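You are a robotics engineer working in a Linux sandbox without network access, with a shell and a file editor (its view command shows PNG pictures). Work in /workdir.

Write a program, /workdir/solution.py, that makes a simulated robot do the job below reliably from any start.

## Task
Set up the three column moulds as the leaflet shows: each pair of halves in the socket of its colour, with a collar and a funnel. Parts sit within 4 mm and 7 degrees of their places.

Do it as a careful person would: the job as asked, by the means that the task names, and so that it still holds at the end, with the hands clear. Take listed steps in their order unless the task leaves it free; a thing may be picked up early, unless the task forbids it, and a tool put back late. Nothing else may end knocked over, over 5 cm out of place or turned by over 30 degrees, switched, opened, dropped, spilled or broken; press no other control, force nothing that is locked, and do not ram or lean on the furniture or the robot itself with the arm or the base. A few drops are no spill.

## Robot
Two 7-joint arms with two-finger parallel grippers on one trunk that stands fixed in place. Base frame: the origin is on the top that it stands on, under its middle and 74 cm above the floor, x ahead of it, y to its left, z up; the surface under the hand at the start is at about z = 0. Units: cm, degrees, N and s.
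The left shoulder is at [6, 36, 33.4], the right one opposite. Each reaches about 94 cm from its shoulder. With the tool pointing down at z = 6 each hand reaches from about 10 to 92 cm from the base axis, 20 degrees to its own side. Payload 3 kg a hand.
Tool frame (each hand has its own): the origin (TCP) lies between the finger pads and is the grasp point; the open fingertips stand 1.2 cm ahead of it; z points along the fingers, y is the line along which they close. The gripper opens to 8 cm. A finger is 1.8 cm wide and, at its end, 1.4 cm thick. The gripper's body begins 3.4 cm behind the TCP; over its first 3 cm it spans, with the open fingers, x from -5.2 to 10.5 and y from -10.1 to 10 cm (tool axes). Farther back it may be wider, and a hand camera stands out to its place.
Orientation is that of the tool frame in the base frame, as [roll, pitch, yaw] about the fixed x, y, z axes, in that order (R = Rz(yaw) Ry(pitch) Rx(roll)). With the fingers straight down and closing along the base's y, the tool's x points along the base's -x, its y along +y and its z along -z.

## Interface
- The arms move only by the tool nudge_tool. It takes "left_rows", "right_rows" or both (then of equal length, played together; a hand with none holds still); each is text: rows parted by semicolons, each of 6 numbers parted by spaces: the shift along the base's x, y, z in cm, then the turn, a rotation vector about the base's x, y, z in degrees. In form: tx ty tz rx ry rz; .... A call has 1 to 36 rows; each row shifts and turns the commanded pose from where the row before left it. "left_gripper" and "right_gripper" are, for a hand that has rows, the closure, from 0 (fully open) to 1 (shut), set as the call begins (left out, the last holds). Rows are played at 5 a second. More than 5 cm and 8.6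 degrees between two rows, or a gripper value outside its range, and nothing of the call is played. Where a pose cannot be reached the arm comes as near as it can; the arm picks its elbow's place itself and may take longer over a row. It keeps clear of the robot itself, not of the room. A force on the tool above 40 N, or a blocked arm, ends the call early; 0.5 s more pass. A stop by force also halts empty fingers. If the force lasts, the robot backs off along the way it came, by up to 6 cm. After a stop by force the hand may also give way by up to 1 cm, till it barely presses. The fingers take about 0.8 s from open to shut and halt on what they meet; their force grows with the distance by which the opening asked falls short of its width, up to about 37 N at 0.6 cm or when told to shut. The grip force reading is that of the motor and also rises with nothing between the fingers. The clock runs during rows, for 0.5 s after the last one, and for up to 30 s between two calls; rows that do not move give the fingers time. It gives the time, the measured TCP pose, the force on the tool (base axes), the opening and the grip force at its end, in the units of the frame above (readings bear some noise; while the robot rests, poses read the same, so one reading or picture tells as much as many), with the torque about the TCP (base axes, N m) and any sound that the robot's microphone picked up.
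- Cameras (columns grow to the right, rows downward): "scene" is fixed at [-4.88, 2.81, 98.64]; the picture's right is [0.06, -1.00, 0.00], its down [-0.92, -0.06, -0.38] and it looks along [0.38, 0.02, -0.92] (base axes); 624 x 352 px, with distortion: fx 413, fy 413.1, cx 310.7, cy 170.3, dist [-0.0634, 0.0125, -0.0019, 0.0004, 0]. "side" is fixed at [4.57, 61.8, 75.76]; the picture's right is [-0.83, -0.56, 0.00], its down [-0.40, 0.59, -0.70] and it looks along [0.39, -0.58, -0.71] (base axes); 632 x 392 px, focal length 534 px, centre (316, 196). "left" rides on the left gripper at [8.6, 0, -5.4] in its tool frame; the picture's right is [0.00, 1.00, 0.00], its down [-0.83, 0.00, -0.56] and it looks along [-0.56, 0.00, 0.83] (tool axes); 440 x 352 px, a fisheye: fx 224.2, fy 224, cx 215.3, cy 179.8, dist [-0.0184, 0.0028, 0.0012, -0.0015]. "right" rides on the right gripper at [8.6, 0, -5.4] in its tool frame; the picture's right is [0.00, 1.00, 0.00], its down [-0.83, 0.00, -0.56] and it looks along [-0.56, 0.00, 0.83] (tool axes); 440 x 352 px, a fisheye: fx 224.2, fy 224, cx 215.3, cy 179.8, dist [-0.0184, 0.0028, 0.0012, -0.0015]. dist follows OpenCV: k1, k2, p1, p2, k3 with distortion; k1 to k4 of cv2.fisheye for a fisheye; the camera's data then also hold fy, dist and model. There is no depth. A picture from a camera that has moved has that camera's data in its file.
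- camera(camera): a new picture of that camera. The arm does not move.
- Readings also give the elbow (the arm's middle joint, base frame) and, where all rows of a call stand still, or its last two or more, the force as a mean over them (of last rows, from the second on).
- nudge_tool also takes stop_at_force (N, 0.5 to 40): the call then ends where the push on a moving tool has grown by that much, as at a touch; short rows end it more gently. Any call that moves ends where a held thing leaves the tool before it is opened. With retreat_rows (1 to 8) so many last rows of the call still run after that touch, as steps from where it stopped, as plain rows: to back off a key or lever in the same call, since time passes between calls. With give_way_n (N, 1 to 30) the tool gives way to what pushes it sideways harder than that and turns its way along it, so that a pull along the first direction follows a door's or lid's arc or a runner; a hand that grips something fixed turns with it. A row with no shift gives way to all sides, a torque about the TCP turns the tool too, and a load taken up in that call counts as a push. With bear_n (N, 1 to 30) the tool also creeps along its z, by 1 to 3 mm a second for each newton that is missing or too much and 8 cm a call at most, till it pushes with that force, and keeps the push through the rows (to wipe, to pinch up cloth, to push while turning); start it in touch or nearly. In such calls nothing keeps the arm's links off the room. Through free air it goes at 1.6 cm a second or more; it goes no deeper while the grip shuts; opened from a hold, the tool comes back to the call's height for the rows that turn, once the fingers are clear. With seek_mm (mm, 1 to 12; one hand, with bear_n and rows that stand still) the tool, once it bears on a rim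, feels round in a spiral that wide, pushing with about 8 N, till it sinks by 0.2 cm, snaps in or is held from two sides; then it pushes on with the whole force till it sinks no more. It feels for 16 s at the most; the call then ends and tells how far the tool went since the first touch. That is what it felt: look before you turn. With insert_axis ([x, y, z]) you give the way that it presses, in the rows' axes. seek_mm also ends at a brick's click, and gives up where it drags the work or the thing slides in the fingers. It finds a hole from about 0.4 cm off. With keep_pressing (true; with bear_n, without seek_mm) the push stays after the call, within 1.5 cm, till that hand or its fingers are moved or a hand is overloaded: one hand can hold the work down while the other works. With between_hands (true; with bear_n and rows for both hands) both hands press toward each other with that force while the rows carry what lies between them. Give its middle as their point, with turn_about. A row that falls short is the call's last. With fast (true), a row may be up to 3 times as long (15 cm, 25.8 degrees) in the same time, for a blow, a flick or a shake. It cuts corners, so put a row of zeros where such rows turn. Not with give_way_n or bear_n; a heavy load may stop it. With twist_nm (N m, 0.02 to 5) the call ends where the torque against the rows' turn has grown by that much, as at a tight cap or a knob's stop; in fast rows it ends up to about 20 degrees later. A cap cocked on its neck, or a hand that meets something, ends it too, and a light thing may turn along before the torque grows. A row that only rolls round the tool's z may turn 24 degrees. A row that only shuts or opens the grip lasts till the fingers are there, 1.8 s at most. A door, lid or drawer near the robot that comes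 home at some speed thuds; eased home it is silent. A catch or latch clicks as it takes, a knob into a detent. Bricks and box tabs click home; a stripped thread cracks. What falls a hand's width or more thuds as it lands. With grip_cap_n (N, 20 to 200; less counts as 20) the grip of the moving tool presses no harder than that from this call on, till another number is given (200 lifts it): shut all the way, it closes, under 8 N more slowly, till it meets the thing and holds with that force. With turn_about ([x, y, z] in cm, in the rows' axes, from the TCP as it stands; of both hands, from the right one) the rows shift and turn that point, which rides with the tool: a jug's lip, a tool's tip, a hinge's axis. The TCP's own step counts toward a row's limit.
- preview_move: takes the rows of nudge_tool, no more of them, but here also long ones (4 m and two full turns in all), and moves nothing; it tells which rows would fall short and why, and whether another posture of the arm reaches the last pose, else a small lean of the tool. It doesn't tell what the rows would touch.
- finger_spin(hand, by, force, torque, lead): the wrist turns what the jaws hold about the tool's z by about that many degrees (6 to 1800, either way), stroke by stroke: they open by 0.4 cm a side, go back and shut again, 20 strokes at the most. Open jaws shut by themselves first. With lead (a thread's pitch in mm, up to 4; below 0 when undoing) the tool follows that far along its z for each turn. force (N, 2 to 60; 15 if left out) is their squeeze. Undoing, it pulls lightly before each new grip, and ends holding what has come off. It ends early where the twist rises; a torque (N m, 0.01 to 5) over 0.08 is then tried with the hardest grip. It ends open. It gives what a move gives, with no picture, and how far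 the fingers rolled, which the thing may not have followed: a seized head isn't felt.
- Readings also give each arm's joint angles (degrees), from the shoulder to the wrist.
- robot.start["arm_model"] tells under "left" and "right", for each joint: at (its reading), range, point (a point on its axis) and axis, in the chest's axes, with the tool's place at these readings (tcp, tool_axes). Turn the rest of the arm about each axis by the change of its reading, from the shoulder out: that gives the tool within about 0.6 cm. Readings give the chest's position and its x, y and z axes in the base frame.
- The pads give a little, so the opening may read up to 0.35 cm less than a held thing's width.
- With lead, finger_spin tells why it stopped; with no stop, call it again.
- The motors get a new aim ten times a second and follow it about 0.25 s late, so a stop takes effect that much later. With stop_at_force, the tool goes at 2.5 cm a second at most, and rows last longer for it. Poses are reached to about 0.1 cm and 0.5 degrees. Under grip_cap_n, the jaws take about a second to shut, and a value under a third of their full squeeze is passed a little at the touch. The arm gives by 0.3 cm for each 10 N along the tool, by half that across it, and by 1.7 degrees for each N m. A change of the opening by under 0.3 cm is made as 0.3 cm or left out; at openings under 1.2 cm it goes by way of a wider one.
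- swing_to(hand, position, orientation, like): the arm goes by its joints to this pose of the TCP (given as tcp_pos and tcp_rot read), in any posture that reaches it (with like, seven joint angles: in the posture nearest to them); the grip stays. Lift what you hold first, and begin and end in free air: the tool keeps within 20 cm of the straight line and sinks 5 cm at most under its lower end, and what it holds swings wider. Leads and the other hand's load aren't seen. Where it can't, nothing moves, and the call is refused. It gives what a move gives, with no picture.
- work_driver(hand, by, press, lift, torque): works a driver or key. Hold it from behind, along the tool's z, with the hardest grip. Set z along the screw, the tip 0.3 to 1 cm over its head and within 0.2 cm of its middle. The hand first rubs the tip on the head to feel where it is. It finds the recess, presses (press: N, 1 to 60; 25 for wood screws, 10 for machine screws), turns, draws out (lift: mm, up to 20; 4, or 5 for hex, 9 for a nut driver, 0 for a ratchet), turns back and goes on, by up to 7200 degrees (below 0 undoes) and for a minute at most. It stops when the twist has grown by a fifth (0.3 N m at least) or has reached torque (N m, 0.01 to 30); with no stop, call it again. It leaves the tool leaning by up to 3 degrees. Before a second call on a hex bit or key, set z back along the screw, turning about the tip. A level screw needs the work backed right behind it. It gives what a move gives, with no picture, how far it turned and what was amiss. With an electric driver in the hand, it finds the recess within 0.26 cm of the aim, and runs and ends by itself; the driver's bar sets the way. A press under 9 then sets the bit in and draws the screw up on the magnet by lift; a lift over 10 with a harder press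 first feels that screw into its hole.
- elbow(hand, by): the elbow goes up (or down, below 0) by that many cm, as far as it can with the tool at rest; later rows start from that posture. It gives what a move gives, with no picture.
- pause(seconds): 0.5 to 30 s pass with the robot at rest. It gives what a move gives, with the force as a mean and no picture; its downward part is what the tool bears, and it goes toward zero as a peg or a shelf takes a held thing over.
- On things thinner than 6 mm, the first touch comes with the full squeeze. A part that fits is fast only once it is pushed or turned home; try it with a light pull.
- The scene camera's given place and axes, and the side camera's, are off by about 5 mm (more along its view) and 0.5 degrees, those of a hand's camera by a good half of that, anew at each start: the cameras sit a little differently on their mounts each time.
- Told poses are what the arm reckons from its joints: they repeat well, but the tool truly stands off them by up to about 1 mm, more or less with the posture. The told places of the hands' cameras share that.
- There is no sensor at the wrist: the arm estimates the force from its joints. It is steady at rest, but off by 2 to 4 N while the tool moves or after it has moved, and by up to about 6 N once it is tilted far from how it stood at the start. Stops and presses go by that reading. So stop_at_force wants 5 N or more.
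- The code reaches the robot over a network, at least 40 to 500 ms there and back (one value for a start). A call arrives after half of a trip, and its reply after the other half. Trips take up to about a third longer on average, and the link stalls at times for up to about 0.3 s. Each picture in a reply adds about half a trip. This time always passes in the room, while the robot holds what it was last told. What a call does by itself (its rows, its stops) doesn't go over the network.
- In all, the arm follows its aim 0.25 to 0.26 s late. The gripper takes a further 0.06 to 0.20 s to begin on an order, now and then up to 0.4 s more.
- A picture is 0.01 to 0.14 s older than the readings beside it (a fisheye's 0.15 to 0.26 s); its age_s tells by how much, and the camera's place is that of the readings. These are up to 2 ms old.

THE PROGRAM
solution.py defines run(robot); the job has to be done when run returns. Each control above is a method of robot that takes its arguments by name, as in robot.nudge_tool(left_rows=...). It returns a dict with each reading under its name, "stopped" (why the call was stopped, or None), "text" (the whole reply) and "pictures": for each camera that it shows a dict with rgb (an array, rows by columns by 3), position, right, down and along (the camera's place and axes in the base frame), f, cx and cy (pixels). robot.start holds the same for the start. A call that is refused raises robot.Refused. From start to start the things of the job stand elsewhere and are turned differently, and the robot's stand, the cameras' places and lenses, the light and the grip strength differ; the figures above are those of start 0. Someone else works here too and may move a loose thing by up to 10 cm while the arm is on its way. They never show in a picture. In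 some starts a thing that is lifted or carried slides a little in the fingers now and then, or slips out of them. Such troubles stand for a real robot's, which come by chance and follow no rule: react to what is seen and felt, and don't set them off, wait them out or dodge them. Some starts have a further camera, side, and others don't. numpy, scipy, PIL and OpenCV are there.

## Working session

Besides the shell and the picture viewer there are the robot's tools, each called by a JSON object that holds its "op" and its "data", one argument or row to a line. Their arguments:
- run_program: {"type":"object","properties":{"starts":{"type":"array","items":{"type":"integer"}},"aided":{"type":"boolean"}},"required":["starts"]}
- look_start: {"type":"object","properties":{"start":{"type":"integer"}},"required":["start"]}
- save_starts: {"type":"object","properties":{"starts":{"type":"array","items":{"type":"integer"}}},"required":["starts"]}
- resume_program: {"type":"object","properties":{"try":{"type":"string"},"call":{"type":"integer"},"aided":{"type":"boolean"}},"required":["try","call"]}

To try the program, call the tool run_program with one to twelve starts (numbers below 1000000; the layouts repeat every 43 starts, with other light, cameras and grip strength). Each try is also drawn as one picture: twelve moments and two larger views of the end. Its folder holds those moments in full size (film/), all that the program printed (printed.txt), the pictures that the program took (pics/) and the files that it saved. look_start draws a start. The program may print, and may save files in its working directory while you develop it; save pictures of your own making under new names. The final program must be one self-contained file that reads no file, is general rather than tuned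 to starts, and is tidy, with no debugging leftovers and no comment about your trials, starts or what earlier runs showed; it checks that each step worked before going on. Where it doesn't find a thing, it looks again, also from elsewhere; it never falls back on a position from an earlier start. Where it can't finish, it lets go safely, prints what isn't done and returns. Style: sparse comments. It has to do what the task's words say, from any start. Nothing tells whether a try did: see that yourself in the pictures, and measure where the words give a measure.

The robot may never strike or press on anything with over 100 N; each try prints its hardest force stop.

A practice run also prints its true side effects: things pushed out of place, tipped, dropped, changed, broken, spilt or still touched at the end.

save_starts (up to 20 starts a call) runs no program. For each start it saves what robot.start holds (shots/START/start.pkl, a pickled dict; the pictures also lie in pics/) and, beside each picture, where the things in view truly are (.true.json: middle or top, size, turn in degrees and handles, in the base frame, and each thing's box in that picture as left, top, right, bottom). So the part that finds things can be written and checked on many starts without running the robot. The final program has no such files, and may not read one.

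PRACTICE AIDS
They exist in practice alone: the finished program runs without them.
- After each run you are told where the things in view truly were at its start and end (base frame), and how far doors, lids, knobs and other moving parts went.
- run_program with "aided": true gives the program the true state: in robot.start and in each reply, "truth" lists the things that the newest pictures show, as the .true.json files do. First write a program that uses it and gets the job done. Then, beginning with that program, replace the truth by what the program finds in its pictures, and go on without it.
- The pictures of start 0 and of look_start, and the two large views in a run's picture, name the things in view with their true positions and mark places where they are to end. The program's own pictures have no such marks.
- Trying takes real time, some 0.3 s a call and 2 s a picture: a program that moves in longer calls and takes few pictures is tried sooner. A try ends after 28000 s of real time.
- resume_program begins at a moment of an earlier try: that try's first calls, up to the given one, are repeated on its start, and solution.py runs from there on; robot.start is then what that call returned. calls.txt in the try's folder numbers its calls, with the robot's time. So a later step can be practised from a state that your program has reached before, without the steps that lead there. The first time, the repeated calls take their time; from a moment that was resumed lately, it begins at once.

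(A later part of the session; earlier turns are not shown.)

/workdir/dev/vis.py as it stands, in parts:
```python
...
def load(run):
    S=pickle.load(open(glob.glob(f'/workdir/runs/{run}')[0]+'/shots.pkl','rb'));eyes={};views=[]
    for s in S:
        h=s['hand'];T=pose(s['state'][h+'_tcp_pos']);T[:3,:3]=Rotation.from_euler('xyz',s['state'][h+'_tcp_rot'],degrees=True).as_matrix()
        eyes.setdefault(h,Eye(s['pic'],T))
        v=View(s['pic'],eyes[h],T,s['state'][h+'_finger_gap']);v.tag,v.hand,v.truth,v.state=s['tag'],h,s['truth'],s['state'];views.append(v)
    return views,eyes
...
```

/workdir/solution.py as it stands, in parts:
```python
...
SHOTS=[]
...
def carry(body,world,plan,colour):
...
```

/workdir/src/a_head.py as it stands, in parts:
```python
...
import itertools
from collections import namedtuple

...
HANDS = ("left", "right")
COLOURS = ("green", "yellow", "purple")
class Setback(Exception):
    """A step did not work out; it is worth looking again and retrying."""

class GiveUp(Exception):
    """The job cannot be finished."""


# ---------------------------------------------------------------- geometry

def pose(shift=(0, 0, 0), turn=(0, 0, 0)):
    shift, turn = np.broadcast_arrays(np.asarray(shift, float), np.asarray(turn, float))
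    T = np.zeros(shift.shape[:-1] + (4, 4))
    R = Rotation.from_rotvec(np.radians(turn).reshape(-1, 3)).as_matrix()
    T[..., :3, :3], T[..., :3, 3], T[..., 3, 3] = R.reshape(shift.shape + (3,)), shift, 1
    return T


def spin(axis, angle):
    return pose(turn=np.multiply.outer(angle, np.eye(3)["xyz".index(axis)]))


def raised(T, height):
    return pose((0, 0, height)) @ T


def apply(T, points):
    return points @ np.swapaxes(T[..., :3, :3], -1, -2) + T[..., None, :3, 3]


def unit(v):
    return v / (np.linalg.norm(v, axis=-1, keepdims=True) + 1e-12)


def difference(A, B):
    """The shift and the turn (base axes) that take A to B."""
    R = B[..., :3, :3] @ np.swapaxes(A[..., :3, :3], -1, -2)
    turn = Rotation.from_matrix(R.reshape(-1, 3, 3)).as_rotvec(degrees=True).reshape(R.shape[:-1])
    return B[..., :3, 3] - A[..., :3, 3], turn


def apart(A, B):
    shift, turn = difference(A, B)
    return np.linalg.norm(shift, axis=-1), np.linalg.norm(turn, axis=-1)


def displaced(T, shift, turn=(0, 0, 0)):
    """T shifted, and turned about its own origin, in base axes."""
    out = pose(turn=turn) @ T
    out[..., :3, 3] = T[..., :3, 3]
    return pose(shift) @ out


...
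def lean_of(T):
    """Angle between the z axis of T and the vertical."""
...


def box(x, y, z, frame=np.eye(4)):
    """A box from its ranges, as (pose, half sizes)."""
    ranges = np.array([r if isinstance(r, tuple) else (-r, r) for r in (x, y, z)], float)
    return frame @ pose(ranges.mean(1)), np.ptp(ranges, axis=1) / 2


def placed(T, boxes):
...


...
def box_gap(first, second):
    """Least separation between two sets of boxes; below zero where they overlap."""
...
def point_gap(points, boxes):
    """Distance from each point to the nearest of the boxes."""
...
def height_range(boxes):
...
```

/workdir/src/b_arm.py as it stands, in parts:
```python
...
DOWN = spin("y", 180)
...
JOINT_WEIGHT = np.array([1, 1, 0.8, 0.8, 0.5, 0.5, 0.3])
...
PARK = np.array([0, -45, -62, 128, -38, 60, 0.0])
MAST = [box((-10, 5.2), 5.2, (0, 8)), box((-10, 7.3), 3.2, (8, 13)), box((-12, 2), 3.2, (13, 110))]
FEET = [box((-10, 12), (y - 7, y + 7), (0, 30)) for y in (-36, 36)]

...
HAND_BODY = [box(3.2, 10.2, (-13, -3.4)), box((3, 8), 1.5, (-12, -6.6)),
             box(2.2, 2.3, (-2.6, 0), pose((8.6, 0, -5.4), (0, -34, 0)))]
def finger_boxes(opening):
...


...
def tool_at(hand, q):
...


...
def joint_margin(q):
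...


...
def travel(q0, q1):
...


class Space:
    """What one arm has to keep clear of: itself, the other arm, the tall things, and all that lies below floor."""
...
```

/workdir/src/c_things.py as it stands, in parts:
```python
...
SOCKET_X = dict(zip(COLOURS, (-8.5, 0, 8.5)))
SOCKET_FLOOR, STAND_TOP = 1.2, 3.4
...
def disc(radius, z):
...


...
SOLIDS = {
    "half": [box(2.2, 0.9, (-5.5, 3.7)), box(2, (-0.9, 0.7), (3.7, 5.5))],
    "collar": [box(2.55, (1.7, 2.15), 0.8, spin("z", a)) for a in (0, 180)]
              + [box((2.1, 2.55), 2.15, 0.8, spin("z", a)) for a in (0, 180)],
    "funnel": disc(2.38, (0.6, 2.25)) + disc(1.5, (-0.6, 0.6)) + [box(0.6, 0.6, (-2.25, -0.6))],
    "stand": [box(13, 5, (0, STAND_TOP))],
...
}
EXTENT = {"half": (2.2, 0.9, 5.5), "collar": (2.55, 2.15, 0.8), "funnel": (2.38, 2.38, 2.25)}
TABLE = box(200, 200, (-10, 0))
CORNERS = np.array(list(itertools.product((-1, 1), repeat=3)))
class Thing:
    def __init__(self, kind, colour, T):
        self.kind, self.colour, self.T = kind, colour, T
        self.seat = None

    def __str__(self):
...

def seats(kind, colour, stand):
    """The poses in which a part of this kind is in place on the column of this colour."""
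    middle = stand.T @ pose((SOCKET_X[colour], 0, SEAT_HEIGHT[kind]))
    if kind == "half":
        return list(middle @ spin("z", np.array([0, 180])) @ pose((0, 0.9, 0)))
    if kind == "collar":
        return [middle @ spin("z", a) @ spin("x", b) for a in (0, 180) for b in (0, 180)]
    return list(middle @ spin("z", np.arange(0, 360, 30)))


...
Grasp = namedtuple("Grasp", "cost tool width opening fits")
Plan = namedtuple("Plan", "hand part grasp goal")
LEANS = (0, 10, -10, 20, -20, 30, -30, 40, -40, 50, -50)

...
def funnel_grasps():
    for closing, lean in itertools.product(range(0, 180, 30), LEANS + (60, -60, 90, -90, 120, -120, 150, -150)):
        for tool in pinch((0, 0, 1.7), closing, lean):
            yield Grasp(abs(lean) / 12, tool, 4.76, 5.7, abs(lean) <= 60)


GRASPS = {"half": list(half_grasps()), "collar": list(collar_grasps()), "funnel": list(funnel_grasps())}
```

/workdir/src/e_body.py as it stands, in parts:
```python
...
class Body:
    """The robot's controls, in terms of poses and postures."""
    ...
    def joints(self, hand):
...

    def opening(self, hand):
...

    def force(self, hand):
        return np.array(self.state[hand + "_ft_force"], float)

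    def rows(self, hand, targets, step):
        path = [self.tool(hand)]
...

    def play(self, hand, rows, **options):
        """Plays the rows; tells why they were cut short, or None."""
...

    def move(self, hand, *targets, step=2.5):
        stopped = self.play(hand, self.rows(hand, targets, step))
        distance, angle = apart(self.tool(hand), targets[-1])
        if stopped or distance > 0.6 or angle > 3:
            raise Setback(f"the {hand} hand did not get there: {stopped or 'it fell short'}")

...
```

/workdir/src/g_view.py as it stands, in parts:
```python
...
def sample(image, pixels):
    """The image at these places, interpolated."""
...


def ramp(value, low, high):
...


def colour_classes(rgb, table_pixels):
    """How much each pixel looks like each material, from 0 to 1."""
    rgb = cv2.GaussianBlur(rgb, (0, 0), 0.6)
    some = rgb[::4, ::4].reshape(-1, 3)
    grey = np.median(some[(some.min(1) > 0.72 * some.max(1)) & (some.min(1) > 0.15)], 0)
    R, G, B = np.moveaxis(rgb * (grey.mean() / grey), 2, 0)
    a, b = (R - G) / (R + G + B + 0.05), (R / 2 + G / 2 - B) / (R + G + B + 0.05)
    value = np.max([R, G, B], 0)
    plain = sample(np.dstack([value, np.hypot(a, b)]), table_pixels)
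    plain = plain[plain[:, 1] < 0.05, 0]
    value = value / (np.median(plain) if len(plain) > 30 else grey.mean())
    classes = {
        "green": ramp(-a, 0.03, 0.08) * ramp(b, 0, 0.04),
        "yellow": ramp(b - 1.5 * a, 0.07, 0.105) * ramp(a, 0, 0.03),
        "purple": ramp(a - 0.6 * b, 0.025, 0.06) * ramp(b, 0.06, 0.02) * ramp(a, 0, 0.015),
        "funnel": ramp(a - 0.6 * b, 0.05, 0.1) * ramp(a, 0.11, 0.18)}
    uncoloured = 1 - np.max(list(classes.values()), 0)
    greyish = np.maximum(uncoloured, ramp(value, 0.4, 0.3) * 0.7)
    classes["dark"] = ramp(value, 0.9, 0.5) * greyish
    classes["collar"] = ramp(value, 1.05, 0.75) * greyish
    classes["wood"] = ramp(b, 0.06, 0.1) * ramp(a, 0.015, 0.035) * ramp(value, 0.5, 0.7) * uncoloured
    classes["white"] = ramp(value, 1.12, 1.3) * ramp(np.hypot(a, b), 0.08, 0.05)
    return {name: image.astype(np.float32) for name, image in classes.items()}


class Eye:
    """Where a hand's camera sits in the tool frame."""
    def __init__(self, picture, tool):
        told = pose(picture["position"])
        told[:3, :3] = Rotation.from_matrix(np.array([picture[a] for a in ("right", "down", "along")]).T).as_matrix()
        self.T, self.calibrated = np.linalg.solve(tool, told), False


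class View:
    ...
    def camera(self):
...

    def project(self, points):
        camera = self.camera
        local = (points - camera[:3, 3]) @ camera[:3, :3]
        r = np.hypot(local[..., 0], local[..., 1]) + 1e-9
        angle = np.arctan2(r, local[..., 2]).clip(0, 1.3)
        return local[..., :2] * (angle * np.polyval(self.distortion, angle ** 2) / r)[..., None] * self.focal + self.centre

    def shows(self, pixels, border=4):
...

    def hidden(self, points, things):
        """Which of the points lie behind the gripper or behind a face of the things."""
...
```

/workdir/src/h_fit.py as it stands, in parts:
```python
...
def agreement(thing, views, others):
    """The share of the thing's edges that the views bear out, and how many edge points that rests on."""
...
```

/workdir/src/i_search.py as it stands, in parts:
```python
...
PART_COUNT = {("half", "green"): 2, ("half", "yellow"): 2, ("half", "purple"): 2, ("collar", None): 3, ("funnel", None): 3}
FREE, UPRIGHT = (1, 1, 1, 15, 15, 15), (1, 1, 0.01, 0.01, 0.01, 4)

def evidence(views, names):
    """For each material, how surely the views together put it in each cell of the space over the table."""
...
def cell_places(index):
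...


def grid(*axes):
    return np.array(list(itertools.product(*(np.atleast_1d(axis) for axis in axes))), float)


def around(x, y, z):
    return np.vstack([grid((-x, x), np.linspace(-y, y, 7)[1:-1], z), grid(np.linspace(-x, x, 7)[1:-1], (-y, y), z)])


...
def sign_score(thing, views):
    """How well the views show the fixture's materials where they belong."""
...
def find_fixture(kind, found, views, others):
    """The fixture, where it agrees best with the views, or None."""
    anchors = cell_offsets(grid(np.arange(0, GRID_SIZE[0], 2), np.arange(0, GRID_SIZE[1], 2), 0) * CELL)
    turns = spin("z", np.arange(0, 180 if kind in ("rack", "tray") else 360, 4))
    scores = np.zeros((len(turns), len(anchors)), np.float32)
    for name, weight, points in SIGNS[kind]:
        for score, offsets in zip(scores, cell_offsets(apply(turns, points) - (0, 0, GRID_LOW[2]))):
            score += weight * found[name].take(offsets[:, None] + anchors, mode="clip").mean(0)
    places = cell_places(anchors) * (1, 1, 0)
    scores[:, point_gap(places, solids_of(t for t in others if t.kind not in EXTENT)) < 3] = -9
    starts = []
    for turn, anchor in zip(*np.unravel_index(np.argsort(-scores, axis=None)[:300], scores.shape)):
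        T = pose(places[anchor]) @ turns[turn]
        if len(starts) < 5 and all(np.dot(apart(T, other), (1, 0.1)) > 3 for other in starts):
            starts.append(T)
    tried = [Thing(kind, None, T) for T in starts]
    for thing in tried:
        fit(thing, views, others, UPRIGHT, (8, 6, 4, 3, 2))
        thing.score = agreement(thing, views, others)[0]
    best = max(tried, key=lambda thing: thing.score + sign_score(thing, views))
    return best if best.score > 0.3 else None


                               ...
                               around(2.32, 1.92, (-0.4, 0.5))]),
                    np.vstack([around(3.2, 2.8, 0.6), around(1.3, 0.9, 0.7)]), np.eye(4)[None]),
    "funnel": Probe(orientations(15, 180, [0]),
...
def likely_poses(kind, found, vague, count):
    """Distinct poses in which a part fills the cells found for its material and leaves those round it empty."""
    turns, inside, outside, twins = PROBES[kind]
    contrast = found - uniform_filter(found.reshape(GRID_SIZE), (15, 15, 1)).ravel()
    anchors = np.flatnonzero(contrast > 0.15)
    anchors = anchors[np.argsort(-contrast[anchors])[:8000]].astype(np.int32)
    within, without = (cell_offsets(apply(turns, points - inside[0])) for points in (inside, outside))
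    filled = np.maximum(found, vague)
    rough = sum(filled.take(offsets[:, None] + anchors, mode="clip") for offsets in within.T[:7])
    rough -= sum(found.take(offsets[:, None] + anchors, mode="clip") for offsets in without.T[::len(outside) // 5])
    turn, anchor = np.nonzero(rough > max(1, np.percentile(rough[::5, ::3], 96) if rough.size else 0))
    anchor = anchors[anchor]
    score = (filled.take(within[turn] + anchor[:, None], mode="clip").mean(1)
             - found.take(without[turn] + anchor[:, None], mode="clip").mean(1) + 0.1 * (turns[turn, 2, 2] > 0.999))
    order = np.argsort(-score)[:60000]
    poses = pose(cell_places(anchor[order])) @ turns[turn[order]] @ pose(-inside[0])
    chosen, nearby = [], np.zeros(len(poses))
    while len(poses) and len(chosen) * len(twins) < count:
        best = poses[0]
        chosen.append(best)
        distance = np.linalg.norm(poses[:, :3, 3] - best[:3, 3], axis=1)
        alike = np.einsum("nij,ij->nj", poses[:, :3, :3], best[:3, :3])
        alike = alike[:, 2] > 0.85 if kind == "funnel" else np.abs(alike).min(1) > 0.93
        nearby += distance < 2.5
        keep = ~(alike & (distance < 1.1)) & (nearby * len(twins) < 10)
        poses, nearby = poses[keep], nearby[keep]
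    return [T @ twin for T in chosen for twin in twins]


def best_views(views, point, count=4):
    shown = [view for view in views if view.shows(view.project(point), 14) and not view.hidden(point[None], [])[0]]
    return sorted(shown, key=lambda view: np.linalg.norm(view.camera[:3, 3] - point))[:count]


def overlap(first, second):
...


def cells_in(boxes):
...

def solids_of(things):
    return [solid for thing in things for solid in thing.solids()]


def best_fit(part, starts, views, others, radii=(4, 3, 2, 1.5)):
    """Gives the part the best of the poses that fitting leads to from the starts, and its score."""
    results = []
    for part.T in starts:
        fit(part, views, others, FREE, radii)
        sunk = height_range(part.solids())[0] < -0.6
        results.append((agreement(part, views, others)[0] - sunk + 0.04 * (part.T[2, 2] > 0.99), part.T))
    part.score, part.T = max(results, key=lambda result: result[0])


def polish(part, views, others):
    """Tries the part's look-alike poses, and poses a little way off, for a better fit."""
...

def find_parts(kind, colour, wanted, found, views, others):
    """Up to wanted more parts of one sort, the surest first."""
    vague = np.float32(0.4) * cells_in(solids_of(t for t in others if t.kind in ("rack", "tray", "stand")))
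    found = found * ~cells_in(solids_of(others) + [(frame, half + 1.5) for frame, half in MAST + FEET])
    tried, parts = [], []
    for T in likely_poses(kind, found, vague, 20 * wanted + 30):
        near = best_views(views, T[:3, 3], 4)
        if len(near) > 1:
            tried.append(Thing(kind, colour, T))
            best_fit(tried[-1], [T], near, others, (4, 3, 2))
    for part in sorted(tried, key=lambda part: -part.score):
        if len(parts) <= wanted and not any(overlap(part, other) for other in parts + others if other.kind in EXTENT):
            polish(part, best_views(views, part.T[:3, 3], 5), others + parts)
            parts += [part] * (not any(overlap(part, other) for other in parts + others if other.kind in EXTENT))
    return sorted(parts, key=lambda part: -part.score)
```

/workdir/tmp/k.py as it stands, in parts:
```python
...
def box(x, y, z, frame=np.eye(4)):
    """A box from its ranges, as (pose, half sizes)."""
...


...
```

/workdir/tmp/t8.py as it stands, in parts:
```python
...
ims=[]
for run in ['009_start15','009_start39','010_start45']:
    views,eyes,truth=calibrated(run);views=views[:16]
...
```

View /workdir/tmp/a.png

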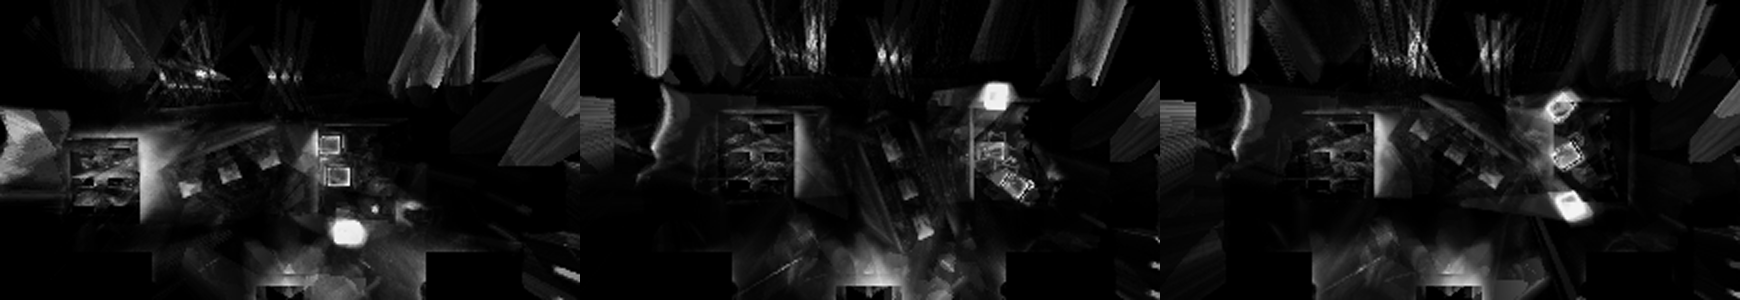

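```bash
cd /workdir && python - <<'E'
s=open('src/i_search.py').read()
s=s.replace("np.vstack([around(3.2, 2.8, 0.6), around(1.3, 0.9, 0.7)])","np.vstack([around(3.3, 2.9, 0.6), around(2.3, 1.9, 1.8)[::2], around(1, 0.6, 0.8)[::5]])")
s=s.replace('''    vague = np.float32(0.4) * cells_in(solids_of(t for t in others if t.kind in ("rack", "tray", "stand")))
''','''    vague = np.float32(0.4) * cells_in(solids_of(t for t in others if t.kind in HOLDERS[kind]))
''').replace("FREE, UPRIGHT =",'HOLDERS = {"half": ("rack", "stand"), "collar": (), "funnel": ("tray", "half")}\nFREE, UPRIGHT =')
open('src/i_search.py','w').write(s)
s=open('src/b_arm.py').read()
s=s.replace("FEET = [box((-10, 12), (y - 7, y + 7), (0, 30)) for y in (-36, 36)]","FEET = [box((-10, 12), (y - 7, y + 7), (0, 30)) for y in (-36, 36)] + [box((-10, 8), 5.5, (0, 30))]")
open('src/b_arm.py','w').write(s)
t=open('tmp/t8.py').read()
t=t.replace('if t.kind in ("rack", "tray", "stand")','if 0').replace("['009_start15',","['009_start12','010_start78','009_start15',")
open('tmp/t8.py','w').write(t)
E
sed -i 's/in MAST + FEET/in FEET/' src/i_search.py tmp/t8.py; python tmp/t8.py | cut -c1-200
```

```text
009_start12 [ 38.8 -19.7   1.8] 23 [[39, -19, 2], [39, -19, 2], [40, -19, 2], [40, -19, 2], [39, -20, 2], [22, -20, 3], [38, -19, 4], [38, -20, 1], [39, -22, 2], [39, -22, 2], [40, -19, 1], [37, -18, 
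   0 [-0.09  0.21 -0.05] 30.0 -> [-0.03  0.06 -0.05] 24.0 0.68
   1 [ 0.29  0.03 -0.4 ] 0.0 -> [-0.14  0.04 -0.09] 19.0 0.63
   2 [0.69 0.21 0.49] 60.0 -> [0.69 0.2  0.61] 60.0 0.34
   3 [-0.1   0.26 -0.02] 15.0 -> [-0.04  0.05 -0.06] 23.0 0.68
   4 [0.9  0.57 0.47] 75.0 -> [ 0.86  0.39 -0.22] 86.0 -0.67
   5 [1.11 0.64 0.7 ] 75.0 -> [1.16 0.5  0.43] 69.0 0.39
   6 [0.72 0.44 0.24] 60.0 -> [0.76 0.54 0.67] 66.0 0.43
   7 [0.44 0.93 1.37] 60.0 -> [0.65 0.6  0.95] 66.0 0.38
   8 [ 0.12  0.17 -0.08] 15.0 -> [-0.04  0.06 -0.08] 23.0 0.7
   9 [ 0.25  0.03 -0.02] 45.0 -> [0.16 0.07 0.06] 34.0 0.46
   11 [-1.37  0.08  0.34] 90.0 -> [-1.47  0.44  0.5 ] 86.0 -0.64
   12 [-1.11  0.74  1.89] 75.0 -> [-1.15  0.69  1.99] 77.0 0.36
   13 [-1.3   0.53  1.89] 90.0 -> [-1.33  0.21  1.49] 86.0 0.39
   14 [-0.77 -0.13 -0.86] 90.0 -> [-0.59  0.08 -0.9 ] 80.0 -0.7
   15 [-0.15  1.42  2.43] 60.0 -> [0.04 0.96 2.1 ] 65.0 0.33
   16 [ 0.12 -1.96  0.26] 60.0 -> [ 0.06 -1.74  0.03] 57.0 0.27
   17 [-0.13  1.24  2.24] 60.0 -> [-0.05  0.81  2.38] 64.0 0.34
   18 [ 0.23 -2.09  0.6 ] 60.0 -> [ 0.07 -1.71  0.87] 62.0 0.26
   19 [-1.2   0.83  2.11] 90.0 -> [-1.37  1.05  1.63] 80.0 0.33
   20 [ 1.6   0.64 -1.23] 75.0 -> [ 1.92  0.41 -1.9 ] 76.0 -0.67
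   21 [-0.87  1.09  2.22] 75.0 -> [-1.1   1.07  2.32] 76.0 0.37
   22 [-1.6   1.24  2.16] 90.0 -> [-1.28  1.1   1.73] 86.0 0.33
   23 [ 0.25 -2.08 -0.04] 60.0 -> [-0.13 -2.19 -0.2 ] 63.0 -0.78
   24 [-0.97  1.05  2.29] 75.0 -> [-1.09  1.14  2.1 ] 73.0 0.25
   25 [ 1.29 -0.59 -2.27] 90.0 -> [ 1.46 -0.94 -2.37] 88.0 -0.65
   26 [ 1.53  0.4  -2.27] 90.0 -> [ 1.58  0.3  -1.8 ] 85.0 -0.67
   27 [-0.83  2.6   0.51] 90.0 -> [-0.99  2.5   0.12] 86.0 -0.71
   28 [ 0.8  -2.04  0.77] 75.0 -> [ 1.04 -2.12 -0.08] 73.0 -0.77
   29 [ 1.23 -1.5   1.47] 90.0 -> [ 1.   -1.42  1.18] 89.0 0.19
   30 [ 2.69  0.43 -0.4 ] 0.0 -> [ 2.84  0.54 -0.44] 4.0 0.2
   31 [ 1.13 -1.   -2.27] 90.0 -> [ 1.04 -1.38 -2.27] 87.0 -0.71
   32 [ 1.6  -0.64 -2.16] 90.0 -> [ 1.83 -1.17 -2.87] 86.0 -0.65
   34 [-1.3   0.13 -0.69] 90.0 -> [-1.4  -0.11 -0.65] 90.0 -0.69
   35 [-0.14 -2.17  0.76] 60.0 -> [ 0.06 -1.85  0.59] 55.0 0.23
   36 [ 1.09 -1.9   1.13] 90.0 -> [ 0.62 -1.95  1.57] 78.0 0.2
   37 [0.05 2.84 0.55] 75.0 -> [-0.03  2.71  0.38] 75.0 0.21
   38 [ 0.88 -2.06  1.16] 60.0 -> [ 0.84 -1.96  0.78] 62.0 0.24
   39 [ 1.6  -0.16 -2.2 ] 90.0 -> [ 1.74 -0.26 -2.64] 90.0 -0.65
   40 [ 1.04  0.97 -2.27] 90.0 -> [ 0.96  0.81 -2.01] 89.0 -0.73
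   41 [ 0.61 -2.56  0.16] 60.0 -> [ 0.58 -2.48  0.39] 56.0 -0.81
   42 [-1.53 -0.2  -0.67] 90.0 -> [-1.45 -0.4  -0.78] 87.0 -0.64
   43 [-1.44  2.5  -0.06] 90.0 -> [-1.49  2.49 -0.03] 85.0 -0.75
   44 [-0.41 -2.32  0.55] 75.0 -> [-0.32 -2.4   0.7 ] 73.0 0.19
   47 [ 0.67  1.23 -2.27] 90.0 -> [ 0.74  1.2  -2.71] 86.0 -0.75
   49 [ 0.96  1.14 -2.26] 90.0 -> [ 0.95  1.1  -2.44] 87.0 -0.76
010_start78 [ 33.6 -16.8   1.9] 21 [[34, -17, 2], [34, -17, 2], [34, -17, 2], [33, -16, 2], [34, -18, 3], [17, -20, 3], [18, -20, 3], [17, -19, 3], [36, -17, 2], [34, -18, 4], [36, -16, 2], [35, -18, 
   0 [0.14 0.2  0.3 ] 0.0 -> [ 0.04 -0.   -0.15] 7.0 0.6
   1 [0.14 0.16 0.25] 30.0 -> [ 0.03  0.01 -0.04] 22.0 0.62
   2 [-0.06 -0.16  0.3 ] 0.0 -> [-0.1  -0.26  0.24] 12.0 0.34
   3 [ 0.07 -0.29  0.3 ] 0.0 -> [ 0.25 -0.25  0.23] 3.0 0.37
   4 [0.12 0.12 0.12] 30.0 -> [ 0.04  0.02 -0.06] 21.0 0.66
   5 [0.03 0.03 0.18] 45.0 -> [ 0.05 -0.    0.03] 25.0 0.6
   6 [-0.13  0.37  0.3 ] 0.0 -> [0.14 0.24 0.25] 9.0 0.27
   7 [1.16 0.66 0.67] 75.0 -> [1.13 0.6  0.87] 78.0 0.31
   8 [ 0.58 -1.    0.67] 75.0 -> [ 0.65 -1.03  0.11] 77.0 -0.7
   9 [-0.29 -0.07  0.3 ] 0.0 -> [-0.15 -0.09  0.11] 6.0 0.32
   11 [-0.25  1.4   0.52] 75.0 -> [-0.21  1.29  0.07] 86.0 -0.72
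   13 [2.25 0.38 0.77] 90.0 -> [2.56 0.4  0.12] 86.0 -0.71
   15 [-1.28  0.25  2.27] 75.0 -> [-1.31  0.1   2.41] 76.0 0.33
   16 [2.45 0.2  0.22] 90.0 -> [2.65 0.38 0.14] 86.0 0.31
   17 [1.92 1.32 0.77] 90.0 -> [2.09 1.21 0.95] 85.0 0.32
   18 [ 0.05 -1.09  2.43] 75.0 -> [ 0.09 -1.    2.48] 76.0 0.24
   20 [2.6  0.45 0.22] 90.0 -> [ 2.19  0.5  -0.16] 88.0 0.21
   21 [2.45 0.6  0.22] 90.0 -> [ 2.25  0.54 -0.12] 87.0 -0.82
   22 [ 0.99 -0.92  2.27] 75.0 -> [ 1.01 -0.8   2.38] 78.0 0.28
   23 [2.4  1.2  0.22] 90.0 -> [2.11 1.14 0.59] 89.0 0.28
   25 [-1.67 -0.69 -0.1 ] 0.0 -> [-2.05 -0.56  0.25] 6.0 0.27
   26 [-2.05  0.2   1.82] 90.0 -> [-1.98 -0.01  1.91] 89.0 0.33
   27 [2.62 1.1  0.67] 75.0 -> [2.59 1.11 0.76] 70.0 0.31
   28 [2.78 0.31 0.67] 75.0 -> [2.4  0.14 1.12] 74.0 0.21
   29 [ 0.15 -1.09  2.42] 75.0 -> [ 0.3  -0.88  2.39] 78.0 0.19
   30 [ 2.27  1.23 -0.9 ] 0.0 -> [ 2.05  0.86 -0.98] 13.0 -0.82
   31 [ 1.05 -1.78 -0.54] 60.0 -> [ 1.05 -1.36 -0.52] 72.0 -0.66
   32 [-1.   -0.26 -1.3 ] 0.0 -> [-0.66 -0.18 -0.97] 17.0 -0.62
   33 [ 1.89  0.66 -1.7 ] 90.0 -> [ 1.85  0.32 -2.07] 87.0 -0.67
   34 [ 1.11 -2.24  0.77] 90.0 -> [ 1.16 -1.95  0.64] 86.0 0.21
   35 [-1.14 -0.23  2.45] 75.0 -> [-1.25 -0.22  2.16] 75.0 0.28
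   37 [ 0.75 -0.58  2.66] 60.0 -> [ 0.71 -0.62  1.9 ] 71.0 0.41
   38 [ 0.6  -0.46  2.73] 60.0 -> [ 0.5  -0.47  2.59] 71.0 0.34
   42 [ 1.63 -2.27  0.3 ] 0.0 -> [ 1.48 -2.43 -0.08] 19.0 0.19
   48 [-0.42  0.25  2.94] 45.0 -> [-0.46  0.23  2.22] 44.0 0.32
009_start15 [ 17.5 -11.8   1.9] 34 [[29, -10, 3], [18, -12, 3], [17, -12, 2], [18, -12, 3], [17, -12, 2], [18, -12, 2], [19, -12, 4], [19, -12, 4], [19, -13, 4], [19, -12, 5], [34, -8, 3], [19, -11, 5
   1 [-0.61 -0.01  0.16] 60.0 -> [-0.52 -0.01  0.14] 57.0 0.45
   2 [0.5  0.13 0.81] 90.0 -> [ 0.48 -0.07  1.19] 88.0 0.31
   3 [-0.47  0.45  0.5 ] 60.0 -> [-0.51  0.33  0.23] 60.0 -0.51
   4 [-0.14  0.13 -0.19] 30.0 -> [-0.09  0.06 -0.07] 34.0 0.71
   5 [-0.42 -0.32  0.5 ] 60.0 -> [-0.28 -0.14  0.57] 53.0 0.37
   6 [0.5  0.04 0.64] 90.0 -> [ 0.66 -0.16  0.12] 81.0 -0.64
   7 [-0.19  0.13  0.3 ] 0.0 -> [-0.15  0.25  0.09] 11.0 0.37
   8 [-0.06 -0.06 -0.15] 30.0 -> [-0.09  0.06 -0.07] 36.0 0.73
   9 [0.2  0.17 0.41] 90.0 -> [ 0.36 -0.1   0.08] 79.0 -0.71
   10 [ 0.5  -0.17  0.43] 90.0 -> [ 0.68 -0.07  0.35] 80.0 -0.62
   11 [1.3  0.66 2.14] 90.0 -> [1.07 0.51 1.55] 87.0 0.44
   12 [1.3  0.27 2.01] 90.0 -> [1.41 0.47 1.85] 85.0 0.39
   13 [1.3  0.76 1.84] 90.0 -> [1.43 0.98 1.39] 80.0 0.38
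   14 [ 1.3  -0.09  2.37] 90.0 -> [1.39 0.24 2.77] 88.0 0.42
   15 [-1.39 -0.27 -1.3 ] 0.0 -> [-0.88 -0.46 -1.42] 9.0 -0.63
   16 [ 1.3  -0.93  2.01] 90.0 -> [ 1.44 -0.59  2.49] 83.0 0.31
   24 [-1.83 -0.49 -0.9 ] 0.0 -> [-1.32 -0.25 -0.91] 12.0 0.27
   25 [-1.95  0.4   0.22] 90.0 -> [-1.99  0.11  0.21] 87.0 0.25
   28 [-0.34 -2.28  1.26] 90.0 -> [-0.4  -2.16  0.85] 89.0 0.21
   33 [-1.7  -0.86 -0.9 ] 0.0 -> [-1.96 -0.94 -1.55] 13.0 -0.8
   37 [-0.34  2.28  1.66] 90.0 -> [-0.18  1.66  1.11] 89.0 0.29
009_start39 [ 44.3 -25.6   2.1] 30 [[45, -25, 2], [45, -25, 2], [44, -26, 2], [44, -25, 2], [45, -25, 2], [43, -25, 4], [43, -25, 4], [42, -24, 5], [46, -26, 1], [42, -25, 5], [42, -25, 5], [10, 0, 10
   0 [0.4  0.27 0.3 ] 60.0 -> [ 0.6  -0.01  0.16] 56.0 0.32
   1 [ 0.01  0.11 -0.08] 30.0 -> [-0.06  0.09  0.01] 31.0 0.75
   2 [ 0.34  0.33 -0.39] 30.0 -> [ 0.2   0.17 -0.11] 31.0 0.49
   3 [-0.01  0.47  0.1 ] 0.0 -> [-0.2   0.48  0.15] 29.0 0.52
   4 [0.15 0.06 0.25] 75.0 -> [ 0.53 -0.16  0.05] 66.0 0.29
   5 [0.22 0.06 0.41] 60.0 -> [ 0.55 -0.08  0.05] 58.0 -0.76
   6 [-0.01  0.36 -0.06] 30.0 -> [-0.02  0.02 -0.07] 30.0 0.52
   7 [0.33 0.46 0.3 ] 60.0 -> [0.23 0.24 0.85] 54.0 0.28
   8 [0.87 0.34 0.33] 60.0 -> [0.8  0.58 0.44] 63.0 -0.7
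   9 [0.83 0.11 0.32] 75.0 -> [ 1.11  0.01 -0.72] 68.0 -0.62
   10 [-1.03  1.02  1.81] 90.0 -> [-1.01  1.05  1.66] 89.0 0.2
   11 [-1.1   0.74  1.86] 90.0 -> [-1.19  0.66  1.41] 86.0 0.24
   12 [-1.5   0.11  2.17] 90.0 -> [-1.65  0.22  2.42] 86.0 0.37
   13 [-1.28  1.26  1.9 ] 90.0 -> [-1.43  1.06  2.04] 88.0 0.27
   15 [-1.42  0.52  2.17] 90.0 -> [-1.58  0.73  2.37] 86.0 0.32
   16 [ 2.03 -0.11 -1.5 ] 0.0 -> [ 1.28 -0.02 -0.71] 15.0 0.3
   26 [ 1.   -0.07 -2.23] 90.0 -> [ 0.76 -0.27 -2.63] 73.0 -0.57
   27 [-1.26  1.04  2.24] 90.0 -> [-1.25  1.04  1.69] 82.0 0.23
   28 [-0.47 -1.86 -0.14] 60.0 -> [-0.36 -1.82 -0.35] 53.0 -0.8
   30 [-0.42 -2.13  0.3 ] 60.0 -> [-0.58 -2.02  0.87] 56.0 0.25
   31 [ 1.99 -0.29 -1.41] 60.0 -> [ 2.17 -0.49 -1.64] 63.0 -0.65
   34 [-0.68  2.43  1.5 ] 90.0 -> [-0.76  2.29  1.45] 87.0 0.16
   36 [-1.16 -1.2  -0.94] 90.0 -> [-1.28 -1.03 -1.24] 87.0 -0.57
   40 [ 0.09 -2.26  0.01] 60.0 -> [ 0.08 -2.53  0.27] 58.0 0.27
   42 [0.98 2.56 0.86] 60.0 -> [0.93 2.56 0.33] 64.0 -0.76
   45 [ 1.39 -0.29 -2.57] 90.0 -> [ 1.32 -0.17 -2.65] 81.0 -0.66
   47 [ 0.77 -0.73 -2.57] 90.0 -> [ 1.16 -0.98 -2.84] 87.0 -0.69
   48 [-0.1  -2.24 -0.14] 60.0 -> [-0.3  -2.55  0.3 ] 61.0 0.21
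010_start45 [ 22.8 -24.2   2.2] 26 [[23, -24, 2], [22, -25, 2], [23, -24, 2], [23, -24, 2], [23, -24, 2], [23, -24, 3], [42, -22, 3], [33, -24, 2], [24, -23, 3], [21, -25, 1], [33, -23, 3], [10, -1, 1
   0 [-0.06 -0.   -0.22] 15.0 -> [-0.07  0.01 -0.04] 27.0 0.66
   1 [0.11 0.27 0.  ] 0.0 -> [-0.    0.46  0.23] 16.0 0.48
   2 [-0.52 -0.32  0.2 ] 60.0 -> [-0.59 -0.27  0.04] 56.0 0.33
   3 [0.17 0.01 0.22] 30.0 -> [0.04 0.   0.03] 27.0 0.72
   4 [-0.   -0.05 -0.24] 30.0 -> [ 0.04 -0.02  0.02] 28.0 0.72
   6 [ 0.1   0.44 -0.02] 15.0 -> [-0.06  0.45  0.16] 19.0 0.5
   7 [-0.71 -0.41 -0.14] 60.0 -> [-0.91 -0.43 -0.42] 62.0 0.27
   8 [-0.03  0.07  0.  ] 0.0 -> [0.1  0.11 0.11] 17.0 0.45
   9 [-0.97  0.07 -0.12] 45.0 -> [-0.97  0.93  0.37] 43.0 0.39
   10 [0.2  0.28 0.45] 30.0 -> [0.03 0.15 0.14] 26.0 0.62
   11 [1.36 0.54 0.8 ] 0.0 -> [1.15 0.65 0.51] 5.0 0.31
   13 [-2.07 -1.29 -1.2 ] 0.0 -> [-1.66 -0.79 -0.44] 8.0 0.33
   16 [1.26 0.84 0.8 ] 0.0 -> [1.11 0.72 0.69] 9.0 0.25
   17 [-2.2  -1.26 -1.2 ] 0.0 -> [-2.26 -1.53 -0.99] 7.0 0.26
   18 [-1.9  -1.13 -0.92] 45.0 -> [-1.83 -0.95 -0.54] 45.0 -0.62
   21 [-1.69 -1.26 -1.07] 60.0 -> [-1.64 -1.84 -1.39] 58.0 -0.73
   23 [ 1.29 -1.71 -0.67] 60.0 -> [ 1.49 -1.29 -1.07] 74.0 -0.68
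   27 [0.82 0.97 1.98] 30.0 -> [0.78 0.76 1.75] 34.0 0.33
   30 [-1.97 -1.37 -1.17] 60.0 -> [-1.96 -1.32 -1.83] 65.0 -0.62
   32 [-2.05 -1.26 -1.16] 45.0 -> [-2.41 -1.6  -1.3 ] 40.0 -0.75
   37 [ 0.92 -1.93 -0.64] 60.0 -> [ 1.28 -1.58 -1.04] 69.0 -0.78
   42 [ 1.3  -2.04 -0.12] 45.0 -> [ 1.35 -1.54 -0.74] 66.0 -0.66
   44 [ 1.2  -2.05 -0.97] 60.0 -> [ 1.08 -1.52 -1.45] 76.0 -0.58
   45 [-0.45  2.1  -0.56] 60.0 -> [-0.45  1.96 -0.54] 61.0 -0.77
   46 [-0.29  1.87  1.6 ] 0.0 -> [-0.04  0.92  0.63] 15.0 0.44
```

```bash
cd /workdir && python - <<'E'
s=open('src/i_search.py').read()
s=s.replace('''    poses = pose(cell_places(anchor[order])) @ turns[turn[order]] @ pose(-inside[0])
''','''    poses = pose(cell_places(anchor[order])) @ turns[turn[order]] @ pose(-inside[0])
    poses = poses[apply(poses, inside)[..., 2].min(1) > -0.2]
''')
s=s.replace('''def solids_of(things):
    return [solid for thing in things for solid in thing.solids()]


''','')
i=s.index("def find_parts")
s=s[:i]+'''def settle(part, views, others):
    """Sets the part level, and at a height at which it can rest, if the views bear that out about as well."""
    if lean_of(part.T) < 11:
        free, levels = part.T, np.array(REST_HEIGHTS[part.kind])
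        for level in sorted(levels[abs(levels - free[2, 3]) < 0.7], key=lambda level: abs(level - free[2, 3])):
            part.T = raised(levelled(free), level - free[2, 3])
            fit(part, views, others, RESTING)
            if agreement(part, views, others)[0] > part.score - 0.12:
                return
        part.T = free


def find_parts(kind, colour, wanted, found, views, others):
    """The likeliest further parts of one sort, the surest first."""
    def apart_from_all(part):
        return not any(overlap(part, other) for other in parts + others if other.kind in EXTENT)

    vague = np.float32(0.4) * cells_in(solids_of(t for t in others if t.kind in HOLDERS[kind]))
    found = found * ~cells_in(solids_of(others) + FEET)
    tried, parts = [], []
    for T in likely_poses(kind, found, vague, 20 * wanted + 30):
        near = best_views(views, T[:3, 3], 4)
        if len(near) > 1:
            tried.append(Thing(kind, colour, T))
            best_fit(tried[-1], [T], near, others, (4, 3, 2))
    for part in sorted(tried, key=lambda part: -part.score):
        if len(parts) <= wanted and part.score > 0.2 and apart_from_all(part):
            near = best_views(views, part.T[:3, 3], 5)
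            polish(part, near, others + parts)
            settle(part, near, others + parts)
            parts += [part] * apart_from_all(part)
    return sorted(parts, key=lambda part: -part.score)
'''
s=s.replace("FREE, UPRIGHT = (1, 1, 1, 15, 15, 15), (1, 1, 0.01, 0.01, 0.01, 4)","""REST_HEIGHTS = {"half": (5.5, 6.3, 6.7), "collar": (0.8, 2.4, 11.2), "funnel": (2.25, 2.6, 13.2)}
FREE, RESTING, UPRIGHT = (1, 1, 1, 15, 15, 15), (1, 1, 0.02, 0.15, 0.15, 4), (1, 1, 0.01, 0.01, 0.01, 4)""")
s=s.replace('''def best_fit(part, starts, views, others, radii=(4, 3, 2, 1.5)):''','''def best_fit(part, starts, views, others, radii=(4, 3, 2, 1.5), spread=FREE, axes=np.eye(3)):''').replace("fit(part, views, others, FREE, radii)","fit(part, views, others, spread, radii, axes)")
open('src/i_search.py','w').write(s)

s=open('src/b_arm.py').read()
s=s.replace("FEET = [box((-10, 12), (y - 7, y + 7), (0, 30)) for y in (-36, 36)] + [box((-10, 8), 5.5, (0, 30))]","FEET = [box((-10, 13.5), (y - 8, y + 8), (0, 30)) for y in (-36, 36)] + [box((-10, 9.5), 7, (0, 30))]")
open('src/b_arm.py','w').write(s)

s=open('src/a_head.py').read()
s=s.replace('''def box(x, y''','''def levelled(T):
    up = T[:3, 2] * np.sign(T[2, 2])
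    return displaced(T, (0, 0, 0), unit(np.cross(up, (0, 0, 1))) * lean_of(T))


def grid(*axes):
    return np.array(list(itertools.product(*(np.atleast_1d(axis) for axis in axes))), float)


def box(x, y''').replace("from collections import namedtuple","from collections import Counter, namedtuple")
open('src/a_head.py','w').write(s)
s=open('src/i_search.py').read()
s=s.replace('''def grid(*axes):
    return np.array(list(itertools.product(*(np.atleast_1d(axis) for axis in axes))), float)


''','')
open('src/i_search.py','w').write(s)

s=open('src/c_things.py').read()
s=s.replace('''        self.seat = None
''','''        self.seat, self.score = None, 0
''').replace('''def seats(kind''','''def solids_of(things):
    return [solid for thing in things for solid in thing.solids()]


def seats(kind''')
s=s.replace('''"funnel": disc(2.38, (0.6, 2.25)) + disc(1.5, (-0.6, 0.6)) + [box(0.6, 0.6, (-2.25, -0.6))],''','''"funnel": disc(2.35, (0.5, 2.25)) + disc(1.75, (-0.7, 0.5)) + [box(0.65, 0.65, (-2.25, -0.7))],''').replace("(2.38, 2.38, 2.25)","(2.35, 2.35, 2.25)").replace("tool, 4.76, 5.7","tool, 4.65, 5.7")
s=s.replace('Plan = namedtuple("Plan", "hand part grasp goal")\n','')
open('src/c_things.py','w').write(s)

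s=open('src/g_view.py').read()
s=s.replace('''    return {name: image''','''    classes["table"] = ramp(np.hypot(a, b), 0.08, 0.055) * ramp(value, 0.45, 0.6) * ramp(value, 1.45, 1.3)
    return {name: image''')
open('src/g_view.py','w').write(s)

s=open('src/e_body.py').read()
i=s.index("    def move(");
s=s[:i]+'''    def arrived(self, hand, target, within=0.6):
        distance, angle = apart(self.tool(hand), target)
        return distance < within and angle < 3

    def move(self, hand, *targets, step=2.5):
        stopped = self.play(hand, self.rows(hand, targets, step))
        if stopped or not self.arrived(hand, targets[-1]):
            raise Setback(f"the {hand} hand did not get there: {stopped or 'it fell short'}")

    def feel(self, hand, *targets, step=0.15, force=6):
        """Moves slowly, till a touch; tells whether there was one."""
        return bool(self.play(hand, self.rows(hand, targets, step), stop_at_force=force))

    def grip(self, hand, opening):
        self.play(hand, ["0 0 0 0 0 0"] * 3, **{hand + "_gripper": float(np.clip(1 - opening / 8, 0, 1))})

    def picture(self, hand):
        self.state = self.robot.pause(seconds=0.5)
        return self.robot.camera(camera=hand)["pictures"][hand]

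    def hop(self, hand, q):
        T = tool_at(hand, q)
        angles = Rotation.from_matrix(T[:3, :3]).as_euler("xyz", degrees=True)
        try:
            self.state = self.robot.swing_to(hand=hand, position=T[:3, 3].tolist(), orientation=angles.tolist(),
                                             like=q.tolist())
        except self.robot.Refused:
            self.move(hand, *tool_at(hand, np.linspace(self.joints(hand), q, 9)[1:]))
        if self.state["stopped"]:
            raise Setback(f"the {hand} arm was stopped: {self.state['stopped']}")

    def swing(self, hand, goal, space, load=()):
        """Goes to the posture goal by short joint moves."""
        routes = (space.route(self.joints(hand), goal, load, self.rng) for _ in range(3))
        route = next((route for route in routes if route), None)
        if route is None:
            raise Setback(f"no clear way for the {hand} arm")
        for via in route:
            start = self.joints(hand)
            for q in np.linspace(start, via, int(np.abs((via - start) * JOINT_WEIGHT).max() / 45) + 2)[1:]:
                self.hop(hand, q)
'''
s=s.replace('''    def force(self, hand):
        return np.array(self.state[hand + "_ft_force"], float)

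''','')
open('src/e_body.py','w').write(s)
E
git init -q . 2>/dev/null; mv src/d_plan.py tmp/d_plan_old.py
cat > src/j_world.py <<'E'

# ---------------------------------------------------------------- what is known of the table

STEPS = [(kind, colour) for kind in ("half", "collar", "funnel") for colour in COLOURS]
FIXTURES = ("stand", "leaflet", "tray", "rack")
SURE = {"half": 0.44, "collar": 0.58, "funnel": 0.55, **dict.fromkeys(FIXTURES, 0.35)}
WALL = box((62, 90), 90, (0, 150))
UNKNOWN_HEIGHT, HALF_HEIGHT = 27, 12.2


class World:
    def __init__(self):
        self.things, self.held, self.hints, self.overview = [], None, [], []

    def one(self, kind):
        return next((thing for thing in self.things if thing.kind == kind), None)

    def loose(self):
        return [thing for thing in self.things if thing.kind in EXTENT and not thing.seat]

    def seated(self, kind, colour):
        return [thing for thing in self.things if thing.kind == kind and thing.seat == colour]

    def undone(self):
        return [step for step in STEPS if len(self.seated(*step)) < 1 + (step[0] == "half")]

    def missing(self):
        known = Counter((thing.kind, thing.colour) for thing in self.things + [self.held] if thing)
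        return Counter({**{(kind, None): 1 for kind in FIXTURES}, **PART_COUNT}) - known

    def in_view(self):
        return self.things + [self.held] * bool(self.held)

    def solids(self, *but):
        return [TABLE] + solids_of(thing for thing in self.things if thing not in but)

    def tall(self):
        return self.one("leaflet").solids() if self.one("leaflet") else [WALL]

    def top(self, but=None):
        if not self.one("leaflet"):
            return UNKNOWN_HEIGHT
        tops = [height_range(t.solids())[1] for t in self.things if t is not but and t.kind != "leaflet"]
        return max(tops + [HALF_HEIGHT if self.missing() else STAND_TOP])

    def work_space(self, hand):
        standing = [(t.T, np.array(EXTENT[t.kind])) for t in self.things
                    if t.kind in EXTENT and height_range(t.solids())[1] > 5.5]
        return Space(hand, PARK, self.tall() + standing, 5)

    def hover(self, tool, part, T):
        """The tool pose, raised till the hand and a part that is held at T clear all else."""
        low, high = height_range(placed(T, SOLIDS[part.kind]))
        lowest = height_range(placed(tool, HAND_BODY + finger_boxes(8)))[0] - 1
        return raised(tool, max(self.top(part) - min(low, lowest), high - lowest) + 2.7)

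    def judge(self, part):
        """Notes the column, if any, on which the part is in its place."""
        part.seat = None
        for colour in ([part.colour] if part.colour else COLOURS) if self.one("stand") else ():
            distance, angle = apart(np.array(seats(part.kind, colour, self.one("stand"))), part.T)
            if part.kind == "funnel":
                angle = np.degrees(np.arccos(part.T[2, 2].clip(-1, 1)))
            if ((distance < 0.36) & (angle < 5)).any():
                part.seat = colour

    def shift_seated(self, before):
        for part in self.things:
            if part.seat:
                part.T = self.one("stand").T @ np.linalg.solve(before, part.T)

    def follow(self, thing, views):
        """Fits the thing anew; tells whether the views still show it there."""
        others, before = self.in_view(), thing.T
        if thing.kind in EXTENT:
            best_fit(thing, [before], views, others, (8, 6, 4, 3, 2, 1.5))
            if thing.score < SURE[thing.kind] + 0.15:
                thing.T = before
                polish(thing, views, others)
            settle(thing, views, others)
        else:
            fit(thing, views, others, UPRIGHT, (6, 4, 3, 2, 1.5))
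            thing.score = agreement(thing, views, others)[0]
        if thing.score < SURE[thing.kind] - 0.1:
            thing.T = before
            return False
        if thing.kind == "stand":
            self.shift_seated(before)
        elif thing.kind in EXTENT:
            self.judge(thing)
        return True

    def covered(self, part):
        above = {"half": "collar", "collar": "funnel"}.get(part.kind)
        return bool(part.seat and self.seated(above, part.seat))

    def displaced_things(self, view):
        """The things that the view ought to show well, and does not show where they were."""
        gone = []
        for thing in self.things:
            if np.linalg.norm(thing.T[:3, 3] - view.camera[:3, 3]) < 36 and not self.covered(thing):
                copy = Thing(thing.kind, thing.colour, thing.T)
                others = [other for other in self.in_view() if other is not thing]
                fit(copy, [view], others, (0.1, 0.1, 0.05, 0.5, 0.5, 1))
                score, count = agreement(copy, [view], others)
                gone += [thing] * bool(count > 45 and score < 0.15)
        return gone

    def review(self, views, fixtures):
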